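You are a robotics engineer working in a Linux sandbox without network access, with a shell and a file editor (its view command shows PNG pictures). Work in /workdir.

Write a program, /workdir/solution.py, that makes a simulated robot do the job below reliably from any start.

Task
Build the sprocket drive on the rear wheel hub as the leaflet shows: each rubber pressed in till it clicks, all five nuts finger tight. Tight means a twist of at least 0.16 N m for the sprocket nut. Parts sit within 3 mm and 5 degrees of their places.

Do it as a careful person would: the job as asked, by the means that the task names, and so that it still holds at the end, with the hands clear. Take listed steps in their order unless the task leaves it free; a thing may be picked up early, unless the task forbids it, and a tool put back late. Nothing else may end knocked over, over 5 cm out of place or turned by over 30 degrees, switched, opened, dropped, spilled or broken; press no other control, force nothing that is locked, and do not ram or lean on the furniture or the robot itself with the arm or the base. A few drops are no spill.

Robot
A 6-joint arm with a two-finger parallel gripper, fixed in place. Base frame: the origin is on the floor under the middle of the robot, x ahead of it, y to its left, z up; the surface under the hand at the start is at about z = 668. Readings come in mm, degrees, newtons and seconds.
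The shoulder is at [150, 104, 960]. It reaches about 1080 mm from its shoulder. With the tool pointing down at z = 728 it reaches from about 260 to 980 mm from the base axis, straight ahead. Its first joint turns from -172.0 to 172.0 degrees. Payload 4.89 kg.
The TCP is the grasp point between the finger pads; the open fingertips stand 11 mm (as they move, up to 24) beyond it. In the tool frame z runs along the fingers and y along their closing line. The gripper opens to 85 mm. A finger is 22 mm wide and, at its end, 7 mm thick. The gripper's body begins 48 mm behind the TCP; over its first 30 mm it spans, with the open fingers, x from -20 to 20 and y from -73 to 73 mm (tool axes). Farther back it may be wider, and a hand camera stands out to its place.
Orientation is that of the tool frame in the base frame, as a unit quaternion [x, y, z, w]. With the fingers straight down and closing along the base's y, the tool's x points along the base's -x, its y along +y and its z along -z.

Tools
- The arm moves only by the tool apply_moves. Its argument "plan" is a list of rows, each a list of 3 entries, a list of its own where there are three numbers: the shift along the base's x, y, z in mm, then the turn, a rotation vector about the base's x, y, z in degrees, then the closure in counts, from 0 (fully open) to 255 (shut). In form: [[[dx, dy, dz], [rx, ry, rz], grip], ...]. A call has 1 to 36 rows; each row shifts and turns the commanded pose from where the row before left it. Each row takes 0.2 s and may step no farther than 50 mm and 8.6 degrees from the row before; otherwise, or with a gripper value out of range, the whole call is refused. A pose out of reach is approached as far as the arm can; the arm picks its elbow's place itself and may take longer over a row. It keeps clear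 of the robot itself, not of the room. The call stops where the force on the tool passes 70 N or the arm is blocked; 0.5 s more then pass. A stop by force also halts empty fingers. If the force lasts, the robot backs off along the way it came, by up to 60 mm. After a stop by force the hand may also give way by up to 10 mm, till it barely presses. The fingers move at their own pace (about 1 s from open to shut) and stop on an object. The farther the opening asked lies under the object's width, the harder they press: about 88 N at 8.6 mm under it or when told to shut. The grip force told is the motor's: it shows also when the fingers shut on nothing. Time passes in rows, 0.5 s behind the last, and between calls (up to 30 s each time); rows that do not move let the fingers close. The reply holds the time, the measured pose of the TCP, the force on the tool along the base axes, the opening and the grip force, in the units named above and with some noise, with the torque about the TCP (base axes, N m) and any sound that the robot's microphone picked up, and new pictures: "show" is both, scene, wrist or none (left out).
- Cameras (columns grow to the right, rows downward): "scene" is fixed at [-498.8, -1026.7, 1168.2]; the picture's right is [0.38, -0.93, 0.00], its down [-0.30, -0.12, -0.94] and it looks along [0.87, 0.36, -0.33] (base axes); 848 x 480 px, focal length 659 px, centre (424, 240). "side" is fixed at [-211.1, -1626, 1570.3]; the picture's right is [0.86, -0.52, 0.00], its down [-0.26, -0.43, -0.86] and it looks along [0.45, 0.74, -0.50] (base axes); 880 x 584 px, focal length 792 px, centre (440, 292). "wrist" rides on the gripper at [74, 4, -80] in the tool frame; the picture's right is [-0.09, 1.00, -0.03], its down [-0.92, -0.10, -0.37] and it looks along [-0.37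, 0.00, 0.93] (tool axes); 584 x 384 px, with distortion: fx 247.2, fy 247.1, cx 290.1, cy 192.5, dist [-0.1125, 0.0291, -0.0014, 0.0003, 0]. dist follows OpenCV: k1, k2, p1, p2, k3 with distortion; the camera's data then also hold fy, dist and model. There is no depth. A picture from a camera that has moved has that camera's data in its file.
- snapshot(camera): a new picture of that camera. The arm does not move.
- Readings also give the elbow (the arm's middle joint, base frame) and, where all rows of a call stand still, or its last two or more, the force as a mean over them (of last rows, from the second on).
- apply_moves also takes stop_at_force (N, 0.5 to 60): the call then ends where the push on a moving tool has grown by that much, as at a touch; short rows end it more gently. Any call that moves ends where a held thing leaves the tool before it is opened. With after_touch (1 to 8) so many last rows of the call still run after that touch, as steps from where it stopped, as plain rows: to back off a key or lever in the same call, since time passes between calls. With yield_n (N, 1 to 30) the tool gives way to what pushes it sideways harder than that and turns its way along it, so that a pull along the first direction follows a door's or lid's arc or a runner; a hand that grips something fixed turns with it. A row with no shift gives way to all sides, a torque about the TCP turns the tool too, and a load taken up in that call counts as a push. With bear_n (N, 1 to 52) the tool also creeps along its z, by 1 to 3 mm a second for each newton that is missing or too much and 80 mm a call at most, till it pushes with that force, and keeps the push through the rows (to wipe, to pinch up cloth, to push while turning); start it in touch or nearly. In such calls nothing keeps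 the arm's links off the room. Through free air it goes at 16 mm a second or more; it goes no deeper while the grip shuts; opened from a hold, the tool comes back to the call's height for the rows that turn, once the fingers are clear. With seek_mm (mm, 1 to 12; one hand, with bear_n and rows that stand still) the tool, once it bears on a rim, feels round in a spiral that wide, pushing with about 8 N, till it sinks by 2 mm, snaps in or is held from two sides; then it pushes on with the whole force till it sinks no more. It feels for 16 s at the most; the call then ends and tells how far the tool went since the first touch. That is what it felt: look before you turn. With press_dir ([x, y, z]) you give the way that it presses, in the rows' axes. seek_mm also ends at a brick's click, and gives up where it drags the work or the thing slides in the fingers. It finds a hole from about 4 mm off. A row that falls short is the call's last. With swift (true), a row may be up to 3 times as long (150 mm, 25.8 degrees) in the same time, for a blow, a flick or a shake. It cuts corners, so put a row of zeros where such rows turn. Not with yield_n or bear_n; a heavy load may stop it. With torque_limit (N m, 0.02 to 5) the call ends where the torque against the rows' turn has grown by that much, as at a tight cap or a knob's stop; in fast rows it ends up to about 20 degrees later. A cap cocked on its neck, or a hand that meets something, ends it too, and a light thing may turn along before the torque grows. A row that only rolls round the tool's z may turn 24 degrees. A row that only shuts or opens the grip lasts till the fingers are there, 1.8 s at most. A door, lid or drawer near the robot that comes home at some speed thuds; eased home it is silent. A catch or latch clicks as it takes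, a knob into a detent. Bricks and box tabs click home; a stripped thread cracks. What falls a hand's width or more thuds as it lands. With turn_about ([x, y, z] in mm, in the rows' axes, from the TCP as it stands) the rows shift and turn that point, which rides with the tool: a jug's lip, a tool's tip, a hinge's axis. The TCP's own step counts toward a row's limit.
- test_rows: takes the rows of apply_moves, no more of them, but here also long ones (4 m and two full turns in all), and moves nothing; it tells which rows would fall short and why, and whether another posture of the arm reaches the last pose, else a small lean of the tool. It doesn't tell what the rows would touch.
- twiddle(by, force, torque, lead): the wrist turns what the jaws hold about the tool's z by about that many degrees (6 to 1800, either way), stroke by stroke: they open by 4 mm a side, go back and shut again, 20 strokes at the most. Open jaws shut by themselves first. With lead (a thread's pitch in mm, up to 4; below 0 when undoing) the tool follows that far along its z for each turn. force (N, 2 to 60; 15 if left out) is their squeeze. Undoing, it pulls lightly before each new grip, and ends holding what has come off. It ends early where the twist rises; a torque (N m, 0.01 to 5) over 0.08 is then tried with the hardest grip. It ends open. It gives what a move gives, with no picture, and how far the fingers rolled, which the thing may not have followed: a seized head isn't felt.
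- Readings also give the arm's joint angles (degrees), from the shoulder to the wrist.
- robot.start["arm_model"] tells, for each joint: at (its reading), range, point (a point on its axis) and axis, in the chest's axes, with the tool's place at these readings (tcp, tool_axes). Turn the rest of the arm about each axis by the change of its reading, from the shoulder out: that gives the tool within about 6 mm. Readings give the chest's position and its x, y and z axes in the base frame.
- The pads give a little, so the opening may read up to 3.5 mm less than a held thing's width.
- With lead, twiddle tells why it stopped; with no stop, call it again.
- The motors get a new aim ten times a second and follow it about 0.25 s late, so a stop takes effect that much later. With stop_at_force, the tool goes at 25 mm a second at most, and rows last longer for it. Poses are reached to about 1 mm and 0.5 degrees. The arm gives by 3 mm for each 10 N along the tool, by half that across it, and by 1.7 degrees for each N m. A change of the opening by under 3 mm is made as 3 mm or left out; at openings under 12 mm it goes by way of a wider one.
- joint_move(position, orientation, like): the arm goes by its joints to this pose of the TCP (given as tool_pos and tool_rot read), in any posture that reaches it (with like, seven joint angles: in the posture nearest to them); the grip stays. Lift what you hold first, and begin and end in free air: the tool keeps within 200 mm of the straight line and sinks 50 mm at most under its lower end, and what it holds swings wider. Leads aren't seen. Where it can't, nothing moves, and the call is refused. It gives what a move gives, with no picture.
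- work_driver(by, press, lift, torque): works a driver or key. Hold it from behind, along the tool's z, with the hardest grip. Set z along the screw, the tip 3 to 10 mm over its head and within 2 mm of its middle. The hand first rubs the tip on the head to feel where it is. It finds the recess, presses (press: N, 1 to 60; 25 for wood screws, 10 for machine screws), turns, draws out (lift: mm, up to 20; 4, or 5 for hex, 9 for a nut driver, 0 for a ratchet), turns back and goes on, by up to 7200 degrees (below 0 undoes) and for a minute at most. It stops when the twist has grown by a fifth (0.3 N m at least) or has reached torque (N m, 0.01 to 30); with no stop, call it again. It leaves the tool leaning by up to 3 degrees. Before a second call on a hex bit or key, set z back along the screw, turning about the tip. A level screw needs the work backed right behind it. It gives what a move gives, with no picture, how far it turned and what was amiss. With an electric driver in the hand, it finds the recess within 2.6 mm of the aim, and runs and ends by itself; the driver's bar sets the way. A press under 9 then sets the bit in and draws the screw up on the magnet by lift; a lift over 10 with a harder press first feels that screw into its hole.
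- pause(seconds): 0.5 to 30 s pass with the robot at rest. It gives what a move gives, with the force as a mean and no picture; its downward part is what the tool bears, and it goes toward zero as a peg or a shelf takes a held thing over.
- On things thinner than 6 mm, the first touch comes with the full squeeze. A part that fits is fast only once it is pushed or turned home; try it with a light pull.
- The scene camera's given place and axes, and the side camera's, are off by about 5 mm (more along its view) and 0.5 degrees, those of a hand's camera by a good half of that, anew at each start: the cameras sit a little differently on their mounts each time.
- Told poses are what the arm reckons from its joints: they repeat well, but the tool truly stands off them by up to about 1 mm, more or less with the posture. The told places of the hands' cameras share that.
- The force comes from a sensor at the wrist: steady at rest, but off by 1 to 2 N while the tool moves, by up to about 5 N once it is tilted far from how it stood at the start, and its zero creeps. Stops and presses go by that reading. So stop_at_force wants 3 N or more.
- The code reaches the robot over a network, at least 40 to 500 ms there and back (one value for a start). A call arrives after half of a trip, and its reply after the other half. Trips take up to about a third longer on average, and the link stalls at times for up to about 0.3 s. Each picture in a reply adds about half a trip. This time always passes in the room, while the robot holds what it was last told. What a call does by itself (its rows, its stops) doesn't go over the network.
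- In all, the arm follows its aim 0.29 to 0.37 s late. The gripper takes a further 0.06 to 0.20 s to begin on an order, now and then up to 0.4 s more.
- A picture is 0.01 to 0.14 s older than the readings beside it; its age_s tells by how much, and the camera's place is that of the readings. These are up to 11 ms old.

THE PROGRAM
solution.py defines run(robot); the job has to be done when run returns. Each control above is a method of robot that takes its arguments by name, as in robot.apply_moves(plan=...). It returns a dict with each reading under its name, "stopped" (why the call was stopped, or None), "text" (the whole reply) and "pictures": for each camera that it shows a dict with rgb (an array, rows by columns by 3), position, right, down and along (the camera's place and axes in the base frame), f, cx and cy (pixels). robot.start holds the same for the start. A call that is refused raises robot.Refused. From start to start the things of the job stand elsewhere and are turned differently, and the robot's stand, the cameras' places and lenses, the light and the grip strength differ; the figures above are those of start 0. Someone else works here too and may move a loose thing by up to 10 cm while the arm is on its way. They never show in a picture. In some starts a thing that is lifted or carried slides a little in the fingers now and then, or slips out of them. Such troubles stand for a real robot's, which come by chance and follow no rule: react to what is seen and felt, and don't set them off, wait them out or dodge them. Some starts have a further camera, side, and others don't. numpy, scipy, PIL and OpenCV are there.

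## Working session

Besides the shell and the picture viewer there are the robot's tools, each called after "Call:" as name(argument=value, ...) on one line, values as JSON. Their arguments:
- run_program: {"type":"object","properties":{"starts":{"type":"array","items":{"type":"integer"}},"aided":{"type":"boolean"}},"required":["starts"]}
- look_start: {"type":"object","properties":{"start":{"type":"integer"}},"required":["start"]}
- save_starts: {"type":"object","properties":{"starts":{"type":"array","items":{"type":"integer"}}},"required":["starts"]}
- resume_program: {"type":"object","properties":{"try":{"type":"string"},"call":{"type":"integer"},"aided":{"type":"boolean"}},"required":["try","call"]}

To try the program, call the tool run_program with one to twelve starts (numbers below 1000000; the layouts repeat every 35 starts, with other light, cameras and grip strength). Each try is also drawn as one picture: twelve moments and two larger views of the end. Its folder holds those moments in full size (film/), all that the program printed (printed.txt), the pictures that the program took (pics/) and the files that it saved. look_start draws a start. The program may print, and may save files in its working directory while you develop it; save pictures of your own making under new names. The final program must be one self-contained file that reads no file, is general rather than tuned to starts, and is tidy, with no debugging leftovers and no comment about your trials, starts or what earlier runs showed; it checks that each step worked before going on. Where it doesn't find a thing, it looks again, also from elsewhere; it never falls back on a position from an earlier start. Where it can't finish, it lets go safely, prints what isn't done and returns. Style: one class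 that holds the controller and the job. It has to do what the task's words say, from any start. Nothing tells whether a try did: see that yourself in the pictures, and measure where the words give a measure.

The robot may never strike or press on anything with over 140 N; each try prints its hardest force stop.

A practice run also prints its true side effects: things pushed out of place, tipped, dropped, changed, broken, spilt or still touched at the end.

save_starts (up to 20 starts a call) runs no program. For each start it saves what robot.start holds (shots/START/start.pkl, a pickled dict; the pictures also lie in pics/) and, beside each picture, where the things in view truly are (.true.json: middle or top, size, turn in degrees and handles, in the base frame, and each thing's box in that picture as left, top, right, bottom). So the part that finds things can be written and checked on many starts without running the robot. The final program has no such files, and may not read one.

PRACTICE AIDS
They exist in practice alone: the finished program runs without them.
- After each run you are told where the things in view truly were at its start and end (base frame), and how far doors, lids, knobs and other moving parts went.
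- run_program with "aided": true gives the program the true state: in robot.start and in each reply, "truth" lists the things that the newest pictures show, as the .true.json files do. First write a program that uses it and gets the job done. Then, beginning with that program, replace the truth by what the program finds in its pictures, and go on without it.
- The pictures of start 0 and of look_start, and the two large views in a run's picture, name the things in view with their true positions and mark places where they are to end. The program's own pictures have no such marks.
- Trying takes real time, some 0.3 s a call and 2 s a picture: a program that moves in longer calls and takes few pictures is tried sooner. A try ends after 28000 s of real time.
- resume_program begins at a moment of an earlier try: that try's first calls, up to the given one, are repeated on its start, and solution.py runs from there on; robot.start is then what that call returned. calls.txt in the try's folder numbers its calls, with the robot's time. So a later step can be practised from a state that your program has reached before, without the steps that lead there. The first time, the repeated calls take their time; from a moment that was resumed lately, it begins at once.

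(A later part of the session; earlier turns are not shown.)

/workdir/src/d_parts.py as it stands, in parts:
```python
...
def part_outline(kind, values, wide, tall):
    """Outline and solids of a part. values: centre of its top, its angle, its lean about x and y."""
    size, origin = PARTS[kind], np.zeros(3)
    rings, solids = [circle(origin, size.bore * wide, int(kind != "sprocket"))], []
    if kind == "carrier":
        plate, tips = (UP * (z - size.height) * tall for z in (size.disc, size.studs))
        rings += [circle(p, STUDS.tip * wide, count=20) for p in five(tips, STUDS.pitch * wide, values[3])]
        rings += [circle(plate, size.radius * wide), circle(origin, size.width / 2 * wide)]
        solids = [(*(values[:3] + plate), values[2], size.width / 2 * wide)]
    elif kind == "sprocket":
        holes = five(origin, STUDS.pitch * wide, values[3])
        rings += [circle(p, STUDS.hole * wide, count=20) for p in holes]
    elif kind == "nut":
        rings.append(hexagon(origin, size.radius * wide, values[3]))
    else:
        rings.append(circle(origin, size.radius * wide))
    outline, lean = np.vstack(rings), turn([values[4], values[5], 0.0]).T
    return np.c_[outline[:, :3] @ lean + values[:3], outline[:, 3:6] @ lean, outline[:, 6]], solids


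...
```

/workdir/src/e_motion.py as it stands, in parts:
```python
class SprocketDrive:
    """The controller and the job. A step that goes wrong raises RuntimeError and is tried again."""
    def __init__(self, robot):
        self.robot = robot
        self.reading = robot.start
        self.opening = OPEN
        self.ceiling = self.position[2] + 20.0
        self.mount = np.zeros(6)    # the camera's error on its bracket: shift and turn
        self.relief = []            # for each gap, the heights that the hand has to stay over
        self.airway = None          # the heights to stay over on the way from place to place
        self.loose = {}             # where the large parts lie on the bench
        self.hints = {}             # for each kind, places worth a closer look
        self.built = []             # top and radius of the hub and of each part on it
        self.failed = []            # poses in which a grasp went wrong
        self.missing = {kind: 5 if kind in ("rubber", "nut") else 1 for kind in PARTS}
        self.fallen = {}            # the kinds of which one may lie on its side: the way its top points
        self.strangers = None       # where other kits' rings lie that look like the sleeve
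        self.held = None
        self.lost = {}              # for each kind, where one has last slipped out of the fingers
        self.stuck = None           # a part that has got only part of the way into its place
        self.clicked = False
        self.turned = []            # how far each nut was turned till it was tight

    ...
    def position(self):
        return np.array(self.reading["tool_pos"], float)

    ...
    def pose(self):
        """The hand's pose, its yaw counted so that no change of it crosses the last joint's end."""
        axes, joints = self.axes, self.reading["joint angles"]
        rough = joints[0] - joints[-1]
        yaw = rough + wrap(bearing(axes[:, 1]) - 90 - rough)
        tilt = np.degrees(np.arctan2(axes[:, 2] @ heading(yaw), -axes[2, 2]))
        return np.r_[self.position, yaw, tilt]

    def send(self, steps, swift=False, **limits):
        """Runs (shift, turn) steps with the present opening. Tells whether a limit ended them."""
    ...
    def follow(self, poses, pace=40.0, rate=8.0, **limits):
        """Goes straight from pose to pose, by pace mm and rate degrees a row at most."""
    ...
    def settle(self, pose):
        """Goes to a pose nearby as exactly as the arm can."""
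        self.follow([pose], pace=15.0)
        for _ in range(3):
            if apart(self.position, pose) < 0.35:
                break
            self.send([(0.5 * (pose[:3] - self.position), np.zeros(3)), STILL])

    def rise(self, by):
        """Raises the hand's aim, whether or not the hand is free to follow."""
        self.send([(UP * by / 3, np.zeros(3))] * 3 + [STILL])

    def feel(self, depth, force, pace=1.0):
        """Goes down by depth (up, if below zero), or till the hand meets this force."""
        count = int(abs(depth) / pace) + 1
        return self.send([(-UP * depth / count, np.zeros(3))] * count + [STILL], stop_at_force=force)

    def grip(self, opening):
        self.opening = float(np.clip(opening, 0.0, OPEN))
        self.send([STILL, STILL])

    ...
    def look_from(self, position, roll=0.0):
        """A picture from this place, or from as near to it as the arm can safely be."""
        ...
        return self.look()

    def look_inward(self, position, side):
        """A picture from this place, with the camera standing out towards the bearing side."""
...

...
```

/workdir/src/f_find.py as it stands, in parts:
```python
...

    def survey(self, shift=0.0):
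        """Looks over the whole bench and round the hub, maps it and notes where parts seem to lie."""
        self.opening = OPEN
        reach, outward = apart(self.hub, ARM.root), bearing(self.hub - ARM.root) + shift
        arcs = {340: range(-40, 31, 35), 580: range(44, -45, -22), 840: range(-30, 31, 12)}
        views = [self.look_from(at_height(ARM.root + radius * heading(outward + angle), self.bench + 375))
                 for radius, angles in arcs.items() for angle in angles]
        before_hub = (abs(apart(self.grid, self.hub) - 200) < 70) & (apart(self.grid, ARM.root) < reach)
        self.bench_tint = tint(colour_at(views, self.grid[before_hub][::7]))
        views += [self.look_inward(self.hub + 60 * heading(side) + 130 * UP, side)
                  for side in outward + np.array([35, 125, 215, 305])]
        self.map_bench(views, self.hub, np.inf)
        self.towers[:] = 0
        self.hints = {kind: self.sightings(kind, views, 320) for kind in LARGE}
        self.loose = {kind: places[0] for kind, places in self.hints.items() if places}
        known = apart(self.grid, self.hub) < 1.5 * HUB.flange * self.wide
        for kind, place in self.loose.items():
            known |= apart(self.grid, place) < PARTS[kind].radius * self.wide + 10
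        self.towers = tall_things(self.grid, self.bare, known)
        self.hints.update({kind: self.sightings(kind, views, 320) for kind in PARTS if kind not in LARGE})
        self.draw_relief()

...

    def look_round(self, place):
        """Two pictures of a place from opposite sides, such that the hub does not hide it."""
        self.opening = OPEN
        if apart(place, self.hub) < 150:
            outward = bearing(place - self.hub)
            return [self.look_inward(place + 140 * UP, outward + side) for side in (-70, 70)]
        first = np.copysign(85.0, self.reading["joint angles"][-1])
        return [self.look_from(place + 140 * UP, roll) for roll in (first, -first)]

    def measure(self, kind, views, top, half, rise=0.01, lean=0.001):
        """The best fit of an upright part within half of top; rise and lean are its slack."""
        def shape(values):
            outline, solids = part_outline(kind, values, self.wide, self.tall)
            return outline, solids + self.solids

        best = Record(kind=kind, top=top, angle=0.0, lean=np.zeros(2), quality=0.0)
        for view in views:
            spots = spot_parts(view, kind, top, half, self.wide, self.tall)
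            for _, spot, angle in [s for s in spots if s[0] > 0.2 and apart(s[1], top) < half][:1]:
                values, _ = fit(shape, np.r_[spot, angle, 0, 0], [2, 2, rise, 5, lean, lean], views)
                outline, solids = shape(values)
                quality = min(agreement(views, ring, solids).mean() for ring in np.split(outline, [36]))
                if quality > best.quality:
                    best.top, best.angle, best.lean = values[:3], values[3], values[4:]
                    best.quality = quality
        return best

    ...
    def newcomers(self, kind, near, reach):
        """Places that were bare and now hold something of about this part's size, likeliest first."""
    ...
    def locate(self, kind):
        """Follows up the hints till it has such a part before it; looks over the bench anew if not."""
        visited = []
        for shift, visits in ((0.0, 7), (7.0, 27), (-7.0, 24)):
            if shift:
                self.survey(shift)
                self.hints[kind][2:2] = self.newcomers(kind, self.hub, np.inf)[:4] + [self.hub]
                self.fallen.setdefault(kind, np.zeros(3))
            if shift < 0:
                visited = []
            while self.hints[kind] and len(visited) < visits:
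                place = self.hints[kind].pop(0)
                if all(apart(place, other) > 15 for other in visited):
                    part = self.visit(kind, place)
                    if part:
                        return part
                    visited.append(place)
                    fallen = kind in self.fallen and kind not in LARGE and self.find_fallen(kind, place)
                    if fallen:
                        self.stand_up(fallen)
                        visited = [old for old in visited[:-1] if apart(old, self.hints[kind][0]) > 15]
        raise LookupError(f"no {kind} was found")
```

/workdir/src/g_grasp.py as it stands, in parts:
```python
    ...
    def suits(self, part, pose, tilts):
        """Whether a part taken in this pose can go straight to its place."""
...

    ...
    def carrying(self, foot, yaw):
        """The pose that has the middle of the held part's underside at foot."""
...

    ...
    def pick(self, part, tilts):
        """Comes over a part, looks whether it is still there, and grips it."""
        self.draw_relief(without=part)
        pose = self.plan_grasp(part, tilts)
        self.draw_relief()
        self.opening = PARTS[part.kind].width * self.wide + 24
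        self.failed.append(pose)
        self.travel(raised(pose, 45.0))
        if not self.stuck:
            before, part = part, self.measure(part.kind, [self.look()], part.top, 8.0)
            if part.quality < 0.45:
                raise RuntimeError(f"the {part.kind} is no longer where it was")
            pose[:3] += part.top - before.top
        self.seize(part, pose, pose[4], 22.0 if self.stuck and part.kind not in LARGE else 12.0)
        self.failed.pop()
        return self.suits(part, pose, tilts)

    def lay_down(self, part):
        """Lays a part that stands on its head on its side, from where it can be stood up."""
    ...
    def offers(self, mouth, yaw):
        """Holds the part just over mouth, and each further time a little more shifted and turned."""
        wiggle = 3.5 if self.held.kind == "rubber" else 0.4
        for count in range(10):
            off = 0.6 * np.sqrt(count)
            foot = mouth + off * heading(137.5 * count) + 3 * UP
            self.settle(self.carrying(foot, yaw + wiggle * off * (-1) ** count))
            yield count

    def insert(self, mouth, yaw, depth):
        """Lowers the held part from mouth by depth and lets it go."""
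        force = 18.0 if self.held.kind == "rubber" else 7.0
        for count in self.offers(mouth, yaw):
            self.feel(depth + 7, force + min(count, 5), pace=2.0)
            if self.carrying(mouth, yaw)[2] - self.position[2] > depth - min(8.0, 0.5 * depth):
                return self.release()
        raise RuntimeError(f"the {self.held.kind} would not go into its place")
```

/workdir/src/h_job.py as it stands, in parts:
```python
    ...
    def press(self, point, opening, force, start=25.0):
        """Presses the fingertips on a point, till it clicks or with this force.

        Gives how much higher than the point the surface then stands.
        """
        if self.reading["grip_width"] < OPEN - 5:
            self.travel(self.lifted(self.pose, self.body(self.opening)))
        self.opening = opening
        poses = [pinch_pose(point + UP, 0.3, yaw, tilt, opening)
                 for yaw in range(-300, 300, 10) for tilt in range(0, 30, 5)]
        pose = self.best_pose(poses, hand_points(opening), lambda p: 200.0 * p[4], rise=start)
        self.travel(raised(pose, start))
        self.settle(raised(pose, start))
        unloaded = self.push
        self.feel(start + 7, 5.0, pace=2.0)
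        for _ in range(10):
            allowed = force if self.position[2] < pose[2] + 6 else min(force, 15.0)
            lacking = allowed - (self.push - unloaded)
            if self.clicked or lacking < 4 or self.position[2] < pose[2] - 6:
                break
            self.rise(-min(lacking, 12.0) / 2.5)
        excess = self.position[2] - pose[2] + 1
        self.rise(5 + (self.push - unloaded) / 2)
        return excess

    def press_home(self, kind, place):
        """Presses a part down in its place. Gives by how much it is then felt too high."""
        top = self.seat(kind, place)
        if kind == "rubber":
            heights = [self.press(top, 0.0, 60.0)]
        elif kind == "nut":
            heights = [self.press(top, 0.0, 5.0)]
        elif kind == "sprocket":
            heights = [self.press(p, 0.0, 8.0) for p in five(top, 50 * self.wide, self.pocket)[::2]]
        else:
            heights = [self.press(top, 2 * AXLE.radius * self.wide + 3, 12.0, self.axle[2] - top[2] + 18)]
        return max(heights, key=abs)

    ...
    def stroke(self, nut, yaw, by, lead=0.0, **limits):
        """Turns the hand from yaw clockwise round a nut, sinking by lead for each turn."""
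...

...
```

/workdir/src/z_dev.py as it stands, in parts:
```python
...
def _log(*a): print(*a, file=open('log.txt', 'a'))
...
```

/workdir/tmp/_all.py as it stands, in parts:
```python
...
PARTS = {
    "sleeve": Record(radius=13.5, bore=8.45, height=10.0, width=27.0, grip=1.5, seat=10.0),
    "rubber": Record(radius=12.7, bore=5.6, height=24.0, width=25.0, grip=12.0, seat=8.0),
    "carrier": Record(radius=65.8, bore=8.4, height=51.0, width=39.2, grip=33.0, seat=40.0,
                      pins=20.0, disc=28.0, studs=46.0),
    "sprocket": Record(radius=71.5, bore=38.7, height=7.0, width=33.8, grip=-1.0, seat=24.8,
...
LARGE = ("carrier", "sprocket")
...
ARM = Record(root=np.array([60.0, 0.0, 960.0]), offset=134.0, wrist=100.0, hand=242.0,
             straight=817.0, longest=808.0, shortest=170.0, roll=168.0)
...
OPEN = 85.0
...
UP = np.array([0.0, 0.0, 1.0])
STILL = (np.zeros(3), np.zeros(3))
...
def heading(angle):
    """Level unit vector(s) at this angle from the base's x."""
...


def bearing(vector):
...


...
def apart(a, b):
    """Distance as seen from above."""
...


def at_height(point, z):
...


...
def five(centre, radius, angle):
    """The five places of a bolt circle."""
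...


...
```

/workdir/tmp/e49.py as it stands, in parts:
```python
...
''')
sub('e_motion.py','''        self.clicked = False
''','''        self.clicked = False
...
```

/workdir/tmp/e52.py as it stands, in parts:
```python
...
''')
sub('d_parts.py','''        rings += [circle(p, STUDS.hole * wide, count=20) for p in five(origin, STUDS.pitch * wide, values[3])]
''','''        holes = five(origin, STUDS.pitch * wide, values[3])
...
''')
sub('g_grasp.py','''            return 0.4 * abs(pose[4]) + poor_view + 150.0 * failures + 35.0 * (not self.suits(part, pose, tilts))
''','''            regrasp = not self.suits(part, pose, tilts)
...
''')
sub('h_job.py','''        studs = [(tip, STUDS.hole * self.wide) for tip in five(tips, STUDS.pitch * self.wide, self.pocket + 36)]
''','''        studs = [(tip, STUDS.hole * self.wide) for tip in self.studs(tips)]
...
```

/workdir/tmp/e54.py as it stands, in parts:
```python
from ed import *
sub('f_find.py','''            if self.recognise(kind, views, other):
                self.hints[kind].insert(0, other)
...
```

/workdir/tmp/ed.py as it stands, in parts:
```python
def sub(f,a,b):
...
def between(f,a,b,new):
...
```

```bash
cd /workdir/tmp && cat > e55.py <<'EOF'
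from ed import *
sub('d_parts.py','int(kind != "sprocket"))], []','int(kind in ("rubber", "nut", "carrier")))], []')
between('f_find.py','    def look_round(','    def measure(self','''    def look_round(self, place):
        """Two pictures of a place from opposite sides, such that the hub does not hide it."""
        self.opening = OPEN
        if apart(place, self.hub) < 150:
            outward = bearing(place - self.hub) + 4 * self.shift
            return [self.look_inward(place + 140 * UP, outward + side) for side in (-70, 70)]
        first = np.copysign(85.0, self.reading["joint angles"][-1])
        return [self.look_from(place + 140 * UP, roll + 8 * self.shift) for roll in (first, -first)]

''')
sub('f_find.py','def survey(self, shift=0.0):','def survey(self):')
sub('f_find.py','bearing(self.hub - ARM.root) + shift','bearing(self.hub - ARM.root) + self.shift')
between('f_find.py','        visited = []\n        for shift','            while self.hints','''        for self.shift, visits in ((0.0, 7), (7.0, 14), (-7.0, 24)):
            visited = []
            if self.shift:
                self.survey()
                self.hints[kind][2:2] = self.newcomers(kind, self.hub, np.inf)[:4] + [self.hub]
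                self.fallen.setdefault(kind, np.zeros(3))
''')
sub('e_motion.py','''        self.built = []  ''','''        self.shift = 0.0            # how far aside the viewpoints are turned in a repeated search
        self.built = []  ''')
between('g_grasp.py','        wiggle = 3.5 if','    def insert','''        shift, wiggle = {"rubber": (0.6, 2.1), "carrier": (0.2, 0.8)}.get(self.held.kind, (0.6, 0.4))
        for count in range(10):
            foot = mouth + shift * np.sqrt(count) * heading(137.5 * count) + 3 * UP
            self.settle(self.carrying(foot, yaw + wiggle * np.sqrt(count) * (-1) ** count))
            yield count

''')
sub('g_grasp.py','min(8.0, 0.5 * depth)','min(8.0, 0.35 * depth)')
sub('g_grasp.py','''        return self.suits(part, pose, tilts)

    def lay_down''','''        return self.suits(part, pose, tilts) and (part.kind in LARGE or not self.stuck)

    def lay_down''')
between('e_motion.py','    def rise(self','    def feel','''    def rise(self, by, aside=(0.0, 0.0)):
        """Raises the hand's aim, whether or not the hand is free to follow."""
        self.send([(at_height(aside, by) / 3, np.zeros(3))] * 3 + [STILL])

''')
between('h_job.py','''        unloaded = self.push
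        self.feel(start''','    def press_home','''        unloaded = np.array(self.reading["wrist_force"])
        self.feel(start + 7, 5.0, pace=2.0)
        for _ in range(12):
            load = self.reading["wrist_force"] - unloaded
            lacking = (force if self.position[2] < pose[2] + 6 else min(force, 15.0)) - load[2]
            if self.clicked or lacking < 4 or self.position[2] < pose[2] - 6:
                break
            self.rise(-min(lacking, 12.0) / 2.5, aside=0.12 * load)
        excess = self.position[2] - pose[2] + 1
        self.rise(5 + (self.push - unloaded[2]) / 2)
        return excess

''')
sub('h_job.py','''            heights = [self.press(top, 0.0, 60.0)]
''','''            for point in [top, *five(top, 3.0, self.pocket)]:
                heights = [self.press(point, 0.0, 66.0)]
                if self.clicked or abs(heights[0]) > 2.5:
                    break
''')
EOF
python3 e55.py; cd ..; cat > src/y_exp.py <<'EOF'


def _nuts(self, tag):
    r = self.robot.r.snapshot(camera='scene'); T = r['truth']
    N = [f"{t['yaw']:.0f}" for t in T if t['name'] == 'sprocket nut' and apart(t['centre'], self.hub) < 75]
    C = [f"{t['centre'][2]:.0f}/{t['yaw']:.0f}/{t.get('tilt')}" for t in T if t['name'] in ('sprocket carrier', 'rear sprocket')]
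    _log('EXP', tag, N, C, self.reading['wrist_force'], self.twist, round(self.position[2] - self.hub[2], 1), self.reading.get('heard') or '')
_tighten0 = SprocketDrive.tighten
def _tighten1(self, nut, yaw, by):
    if len(self.turned) != 2: return _tighten0(self, nut, yaw, by)
    w = PARTS['nut'].width * self.wide; home = self.pose; _nuts(self, 'start')
    def back():
        self.grip(w + 9); _nuts(self, '   opened'); self.follow([home]); self.grip(w - 12)
    for up in (3, 5, 8, 12):
        self.rise(up); _nuts(self, f'pull {up}'); back()
    for down in (6, 12):
        self.rise(-down); _nuts(self, f'push {down}'); self.rise(down); back()
    for a in (0, 90, 180, 270):
        d = 2.0 * heading(bearing(home[:3] - self.hub) + a); self.rise(0, d); _nuts(self, f'side {a}'); back()
    _tighten0(self, nut, yaw, by); _nuts(self, 'tight')
    for k in range(3):
        back_ = 60 * ((yaw - self.pose[3] + 5) // 60); first = self.pose[3] + back_
        if back_: self.stroke(nut, first - back_, -back_)
        self.grip(w - 12); _nuts(self, 'regrip')
        if k < 2: self.stroke(nut, first, 60, 0, torque_limit=0.3); _nuts(self, 'torque stop')
        else: self.stroke(nut, first, 60, 0); _nuts(self, 'cam over')
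        self.grip(w + 9); _nuts(self, '   opened')
    raise LookupError('experiment over')
SprocketDrive.tighten = _tighten1
EOF
./mk.sh y_exp.py z_dev.py; awk 'length>108' src/[a-w]_*.py
```

```text
1611 ../solution.py
```

Call:
run_program(starts=[163,6,174,160], aided=true)

```text
start 163: the program ran to its end; ended at 1641 s after 760 calls; force stops 0; side effects: none; picture: runs/026_start163/film.png
truly, at the start (base frame, mm): distance sleeve middle [506.0, -236.0, 665.0], turned 53.0 degrees; sprocket carrier middle [623.0, -334.0, 683.0], turned 6.0 degrees; rear sprocket middle [573.0, -634.0, 676.0], turned -104.0 degrees; wheel spacer middle [463.0, -293.0, 667.0], turned -33.0 degrees; cush rubber middle [604.0, -242.0, 671.0], turned -120.0 degrees; cush rubber middle [427.0, -528.0, 671.0], turned 154.0 degrees; cush rubber middle [262.0, -242.0, 671.0], turned 20.0 degrees; cush rubber middle [641.0, -121.0, 671.0], turned 172.0 degrees; cush rubber middle [309.0, -475.0, 671.0], turned 77.0 degrees; sprocket nut middle [358.0, -558.0, 666.0], turned 163.0 degrees; sprocket nut middle [308.0, -594.0, 666.0], turned -177.0 degrees; sprocket nut middle [477.0, -517.0, 666.0], turned 21.0 degrees; sprocket nut middle [458.0, -623.0, 666.0], turned 146.0 degrees; sprocket rest middle [575.0, -630.0, 667.0], turned -100.0 degrees; second input gear middle [392.0, -706.0, 666.0], turned -123.0 degrees
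truly, at the end (base frame, mm): distance sleeve middle [560.0, -448.0, 725.0], turned 52.0 degrees; sprocket carrier middle [560.0, -448.0, 734.0], turned -23.0 degrees; rear sprocket middle [560.0, -448.0, 740.0], turned -23.0 degrees; wheel spacer middle [463.0, -293.0, 667.0], turned -33.0 degrees; cush rubber middle [530.0, -422.0, 717.0], turned -62.0 degrees; cush rubber middle [527.0, -468.0, 717.0], turned 179.0 degrees; cush rubber middle [570.0, -486.0, 717.0], turned 176.0 degrees; cush rubber middle [600.0, -451.0, 717.0], turned 151.0 degrees; cush rubber middle [575.0, -411.0, 717.0], turned 129.0 degrees; sprocket nut middle [541.0, -492.0, 748.0], turned -49.0 degrees; sprocket nut middle [308.0, -594.0, 666.0], turned -177.0 degrees; sprocket nut middle [602.0, -422.0, 748.0], turned -169.0 degrees; sprocket nut middle [549.0, -400.0, 748.0], turned 135.0 degrees; sprocket nut middle [556.0, -250.0, 666.0], turned -94.0 degrees; hub leaflet middle [800.0, -419.0, 775.0], turned -95.0 degrees; sprocket rest middle [573.0, -626.0, 667.0], turned -100.0 degrees
Trying again: the rubber would not go into its place.
Trying again: the rubber would not go into its place.
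Trying again: the nut slipped out of the fingers.
Stopped: experiment over.
Not home: 3 x nut, 1 x spacer

start 6: the program ran to its end; ended at 1398 s after 719 calls; force stops 0; side effects: none; picture: runs/026_start6/film.png
truly, at the start (base frame, mm): distance sleeve middle [689.0, -554.0, 721.0], turned -143.0 degrees; sprocket carrier middle [655.0, -174.0, 743.0], turned -47.0 degrees; rear sprocket middle [813.0, -549.0, 734.0], turned -148.0 degrees; wheel spacer middle [591.0, -302.0, 723.0], turned 168.0 degrees; cush rubber middle [652.0, -394.0, 728.0], turned -38.0 degrees; cush rubber middle [676.0, -287.0, 728.0], turned 163.0 degrees; cush rubber middle [526.0, -227.0, 728.0], turned 116.0 degrees; cush rubber middle [603.0, -470.0, 728.0], turned -127.0 degrees; cush rubber middle [749.0, -265.0, 728.0], turned 144.0 degrees; sprocket nut middle [670.0, -588.0, 722.0], turned 50.0 degrees; sprocket nut middle [563.0, -443.0, 722.0], turned 148.0 degrees; sprocket nut middle [641.0, -433.0, 722.0], turned -12.0 degrees; sprocket nut middle [633.0, -544.0, 722.0], turned 125.0 degrees; sprocket nut middle [674.0, -501.0, 722.0], turned 59.0 degrees
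truly, at the end (base frame, mm): distance sleeve middle [769.0, -382.0, 793.0], turned -146.0 degrees; sprocket carrier middle [769.0, -382.0, 803.0], turned -16.0 degrees; rear sprocket middle [768.0, -382.0, 810.0], turned -160.0 degrees; wheel spacer middle [591.0, -302.0, 723.0], turned 168.0 degrees; cush rubber middle [812.0, -380.0, 783.0], turned -91.0 degrees; cush rubber middle [784.0, -422.0, 783.0], turned -141.0 degrees; cush rubber middle [733.0, -358.0, 783.0], turned 37.0 degrees; cush rubber middle [735.0, -408.0, 783.0], turned -130.0 degrees; cush rubber middle [780.0, -340.0, 783.0], turned -178.0 degrees; sprocket nut middle [670.0, -588.0, 722.0], turned 50.0 degrees; sprocket nut middle [716.0, -383.0, 819.0], turned -7.0 degrees; sprocket nut middle [810.0, -349.0, 819.0], turned -60.0 degrees; sprocket nut middle [633.0, -544.0, 722.0], turned 125.0 degrees; sprocket nut middle [813.0, -411.0, 827.0], turned -140.0 degrees; hub leaflet middle [995.0, -334.0, 848.0], turned -92.0 degrees; sprocket rest middle [807.0, -540.0, 723.0], turned -95.0 degrees
Trying again: the carrier slipped out of the fingers.
Trying again: stopped in row 4: the held thing left the tool; the commanded pose is now the measured one.
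Trying again: stopped in row 4: the held thing left the tool; the commanded pose is now the measured one.
Trying again: stopped in row 4: the held thing left the tool; the commanded pose is now the measured one.
Trying again: stopped in row 4: the held thing left the tool; the commanded pose is now the measured one.
Trying again: stopped in row 4: the held thing left the tool; the commanded pose is now the measured one.
Trying again: stopped in row 4: the held thing left the tool; the commanded pose is now the measured one.
Trying again: stopped in row 4: the held thing left the tool; the commanded pose is now the measured one.
Stopped: the same step went wrong again and again.
Not home: 3 x nut, 1 x spacer

start 174: the program ran to its end; ended at 1458 s after 644 calls; force stops 0; side effects: none; picture: runs/026_start174/film.png
truly, at the start (base frame, mm): distance sleeve middle [712.0, 268.0, 821.0], turned 40.0 degrees; sprocket carrier middle [433.0, 732.0, 842.0], turned -80.0 degrees; rear sprocket middle [854.0, 679.0, 832.0], turned -128.0 degrees; wheel spacer middle [301.0, 455.0, 823.0], turned -86.0 degrees; cush rubber middle [455.0, 574.0, 828.0], turned -50.0 degrees; cush rubber middle [406.0, 307.0, 828.0], turned -103.0 degrees; cush rubber middle [660.0, 358.0, 828.0], turned 158.0 degrees; cush rubber middle [650.0, 460.0, 828.0], turned 112.0 degrees; cush rubber middle [435.0, 440.0, 828.0], turned -145.0 degrees; sprocket nut middle [742.0, 527.0, 821.0], turned 91.0 degrees; sprocket nut middle [761.0, 448.0, 821.0], turned 129.0 degrees; sprocket nut middle [458.0, 402.0, 821.0], turned 128.0 degrees; sprocket nut middle [541.0, 378.0, 821.0], turned 141.0 degrees; sprocket nut middle [484.0, 506.0, 821.0], turned -35.0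 degrees
truly, at the end (base frame, mm): distance sleeve middle [643.0, 613.0, 890.0], turned 37.0 degrees; sprocket carrier middle [642.0, 613.0, 900.0], turned -82.0 degrees; rear sprocket middle [643.0, 614.0, 907.0], turned -154.0 degrees; wheel spacer middle [301.0, 455.0, 823.0], turned -86.0 degrees; cush rubber middle [650.0, 661.0, 881.0], turned -67.0 degrees; cush rubber middle [608.0, 580.0, 881.0], turned -146.0 degrees; cush rubber middle [600.0, 636.0, 881.0], turned 172.0 degrees; cush rubber middle [690.0, 620.0, 881.0], turned 177.0 degrees; cush rubber middle [664.0, 570.0, 881.0], turned -146.0 degrees; sprocket nut middle [584.0, 605.0, 916.0], turned -67.0 degrees; sprocket nut middle [685.0, 654.0, 916.0], turned 149.0 degrees; sprocket nut middle [458.0, 402.0, 821.0], turned 128.0 degrees; sprocket nut middle [695.0, 585.0, 916.0], turned -40.0 degrees; sprocket nut middle [484.0, 506.0, 821.0], turned -35.0 degrees; sprocket rest middle [862.0, 656.0, 822.0], turned -14.0 degrees; second input gear middle [912.0, 397.0, 822.0], turned -37.0 degrees
Stopped: experiment over.
Not home: 3 x nut, 1 x spacer

start 160: the program ran to its end; ended at 1233 s after 724 calls; force stops 0; side effects: none; picture: runs/026_start160/film.png
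truly, at the start (base frame, mm): sprocket carrier middle [681.0, -225.0, 744.0], turned -96.0 degrees; rear sprocket middle [700.0, -653.0, 737.0], turned -112.0 degrees; wheel spacer middle [428.0, -621.0, 727.0], turned 127.0 degrees; cush rubber middle [557.0, -254.0, 732.0], turned 22.0 degrees; cush rubber middle [506.0, -371.0, 732.0], turned 50.0 degrees; cush rubber middle [549.0, -493.0, 732.0], turned 99.0 degrees; cush rubber middle [567.0, -413.0, 732.0], turned 138.0 degrees; cush rubber middle [541.0, -189.0, 732.0], turned 124.0 degrees; sprocket nut middle [583.0, -581.0, 726.0], turned 136.0 degrees; sprocket nut middle [875.0, -638.0, 726.0], turned -73.0 degrees; sprocket nut middle [468.0, -465.0, 726.0], turned -123.0 degrees; sprocket nut middle [503.0, -582.0, 726.0], turned 177.0 degrees; sprocket nut middle [576.0, -705.0, 726.0], turned -34.0 degrees; knurled cover nut middle [831.0, 38.0, 830.0], turned 90.0 degrees; cylinder head leaflet middle [616.0, 211.0, 843.0], turned 90.0 degrees
truly, at the end (base frame, mm): sprocket carrier middle [694.0, -448.0, 796.0], turned -90.0 degrees; rear sprocket middle [694.0, -448.0, 803.0], turned -90.0 degrees; wheel spacer middle [428.0, -621.0, 727.0], turned 127.0 degrees; cush rubber middle [660.0, -423.0, 779.0], turned -22.0 degrees; cush rubber middle [659.0, -473.0, 779.0], turned 36.0 degrees; cush rubber middle [708.0, -407.0, 779.0], turned 167.0 degrees; cush rubber middle [737.0, -448.0, 779.0], turned 120.0 degrees; cush rubber middle [707.0, -489.0, 779.0], turned -151.0 degrees; sprocket nut middle [641.0, -448.0, 811.0], turned -106.0 degrees; sprocket nut middle [875.0, -638.0, 726.0], turned -73.0 degrees; sprocket nut middle [737.0, -479.0, 818.0], turned 14.0 degrees; sprocket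 nut middle [737.0, -417.0, 811.0], turned -40.0 degrees; sprocket nut middle [576.0, -705.0, 726.0], turned -34.0 degrees; hub leaflet middle [923.0, -408.0, 843.0], turned -89.0 degrees; sprocket rest middle [698.0, -658.0, 727.0], turned -111.0 degrees; third input gear middle [802.0, -764.0, 726.0], turned -47.0 degrees
Trying again: the sleeve is no longer where it was.
Trying again: the carrier slipped out of the fingers.
Trying again: stopped in row 3: the held thing left the tool; the commanded pose is now the measured one.
Trying again: stopped in row 3: the held thing left the tool; the commanded pose is now the measured one.
Trying again: stopped in row 4: the held thing left the tool; the commanded pose is now the measured one.
Trying again: stopped in row 4: the held thing left the tool; the commanded pose is now the measured one.
Trying again: stopped in row 4: the held thing left the tool; the commanded pose is now the measured one.
Trying again: stopped in row 4: the held thing left the tool; the commanded pose is now the measured one.
Trying again: stopped in row 4: the held thing left the tool; the commanded pose is now the measured one.
Stopped: the same step went wrong again and again.
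Not home: 3 x nut, 1 x spacer
```

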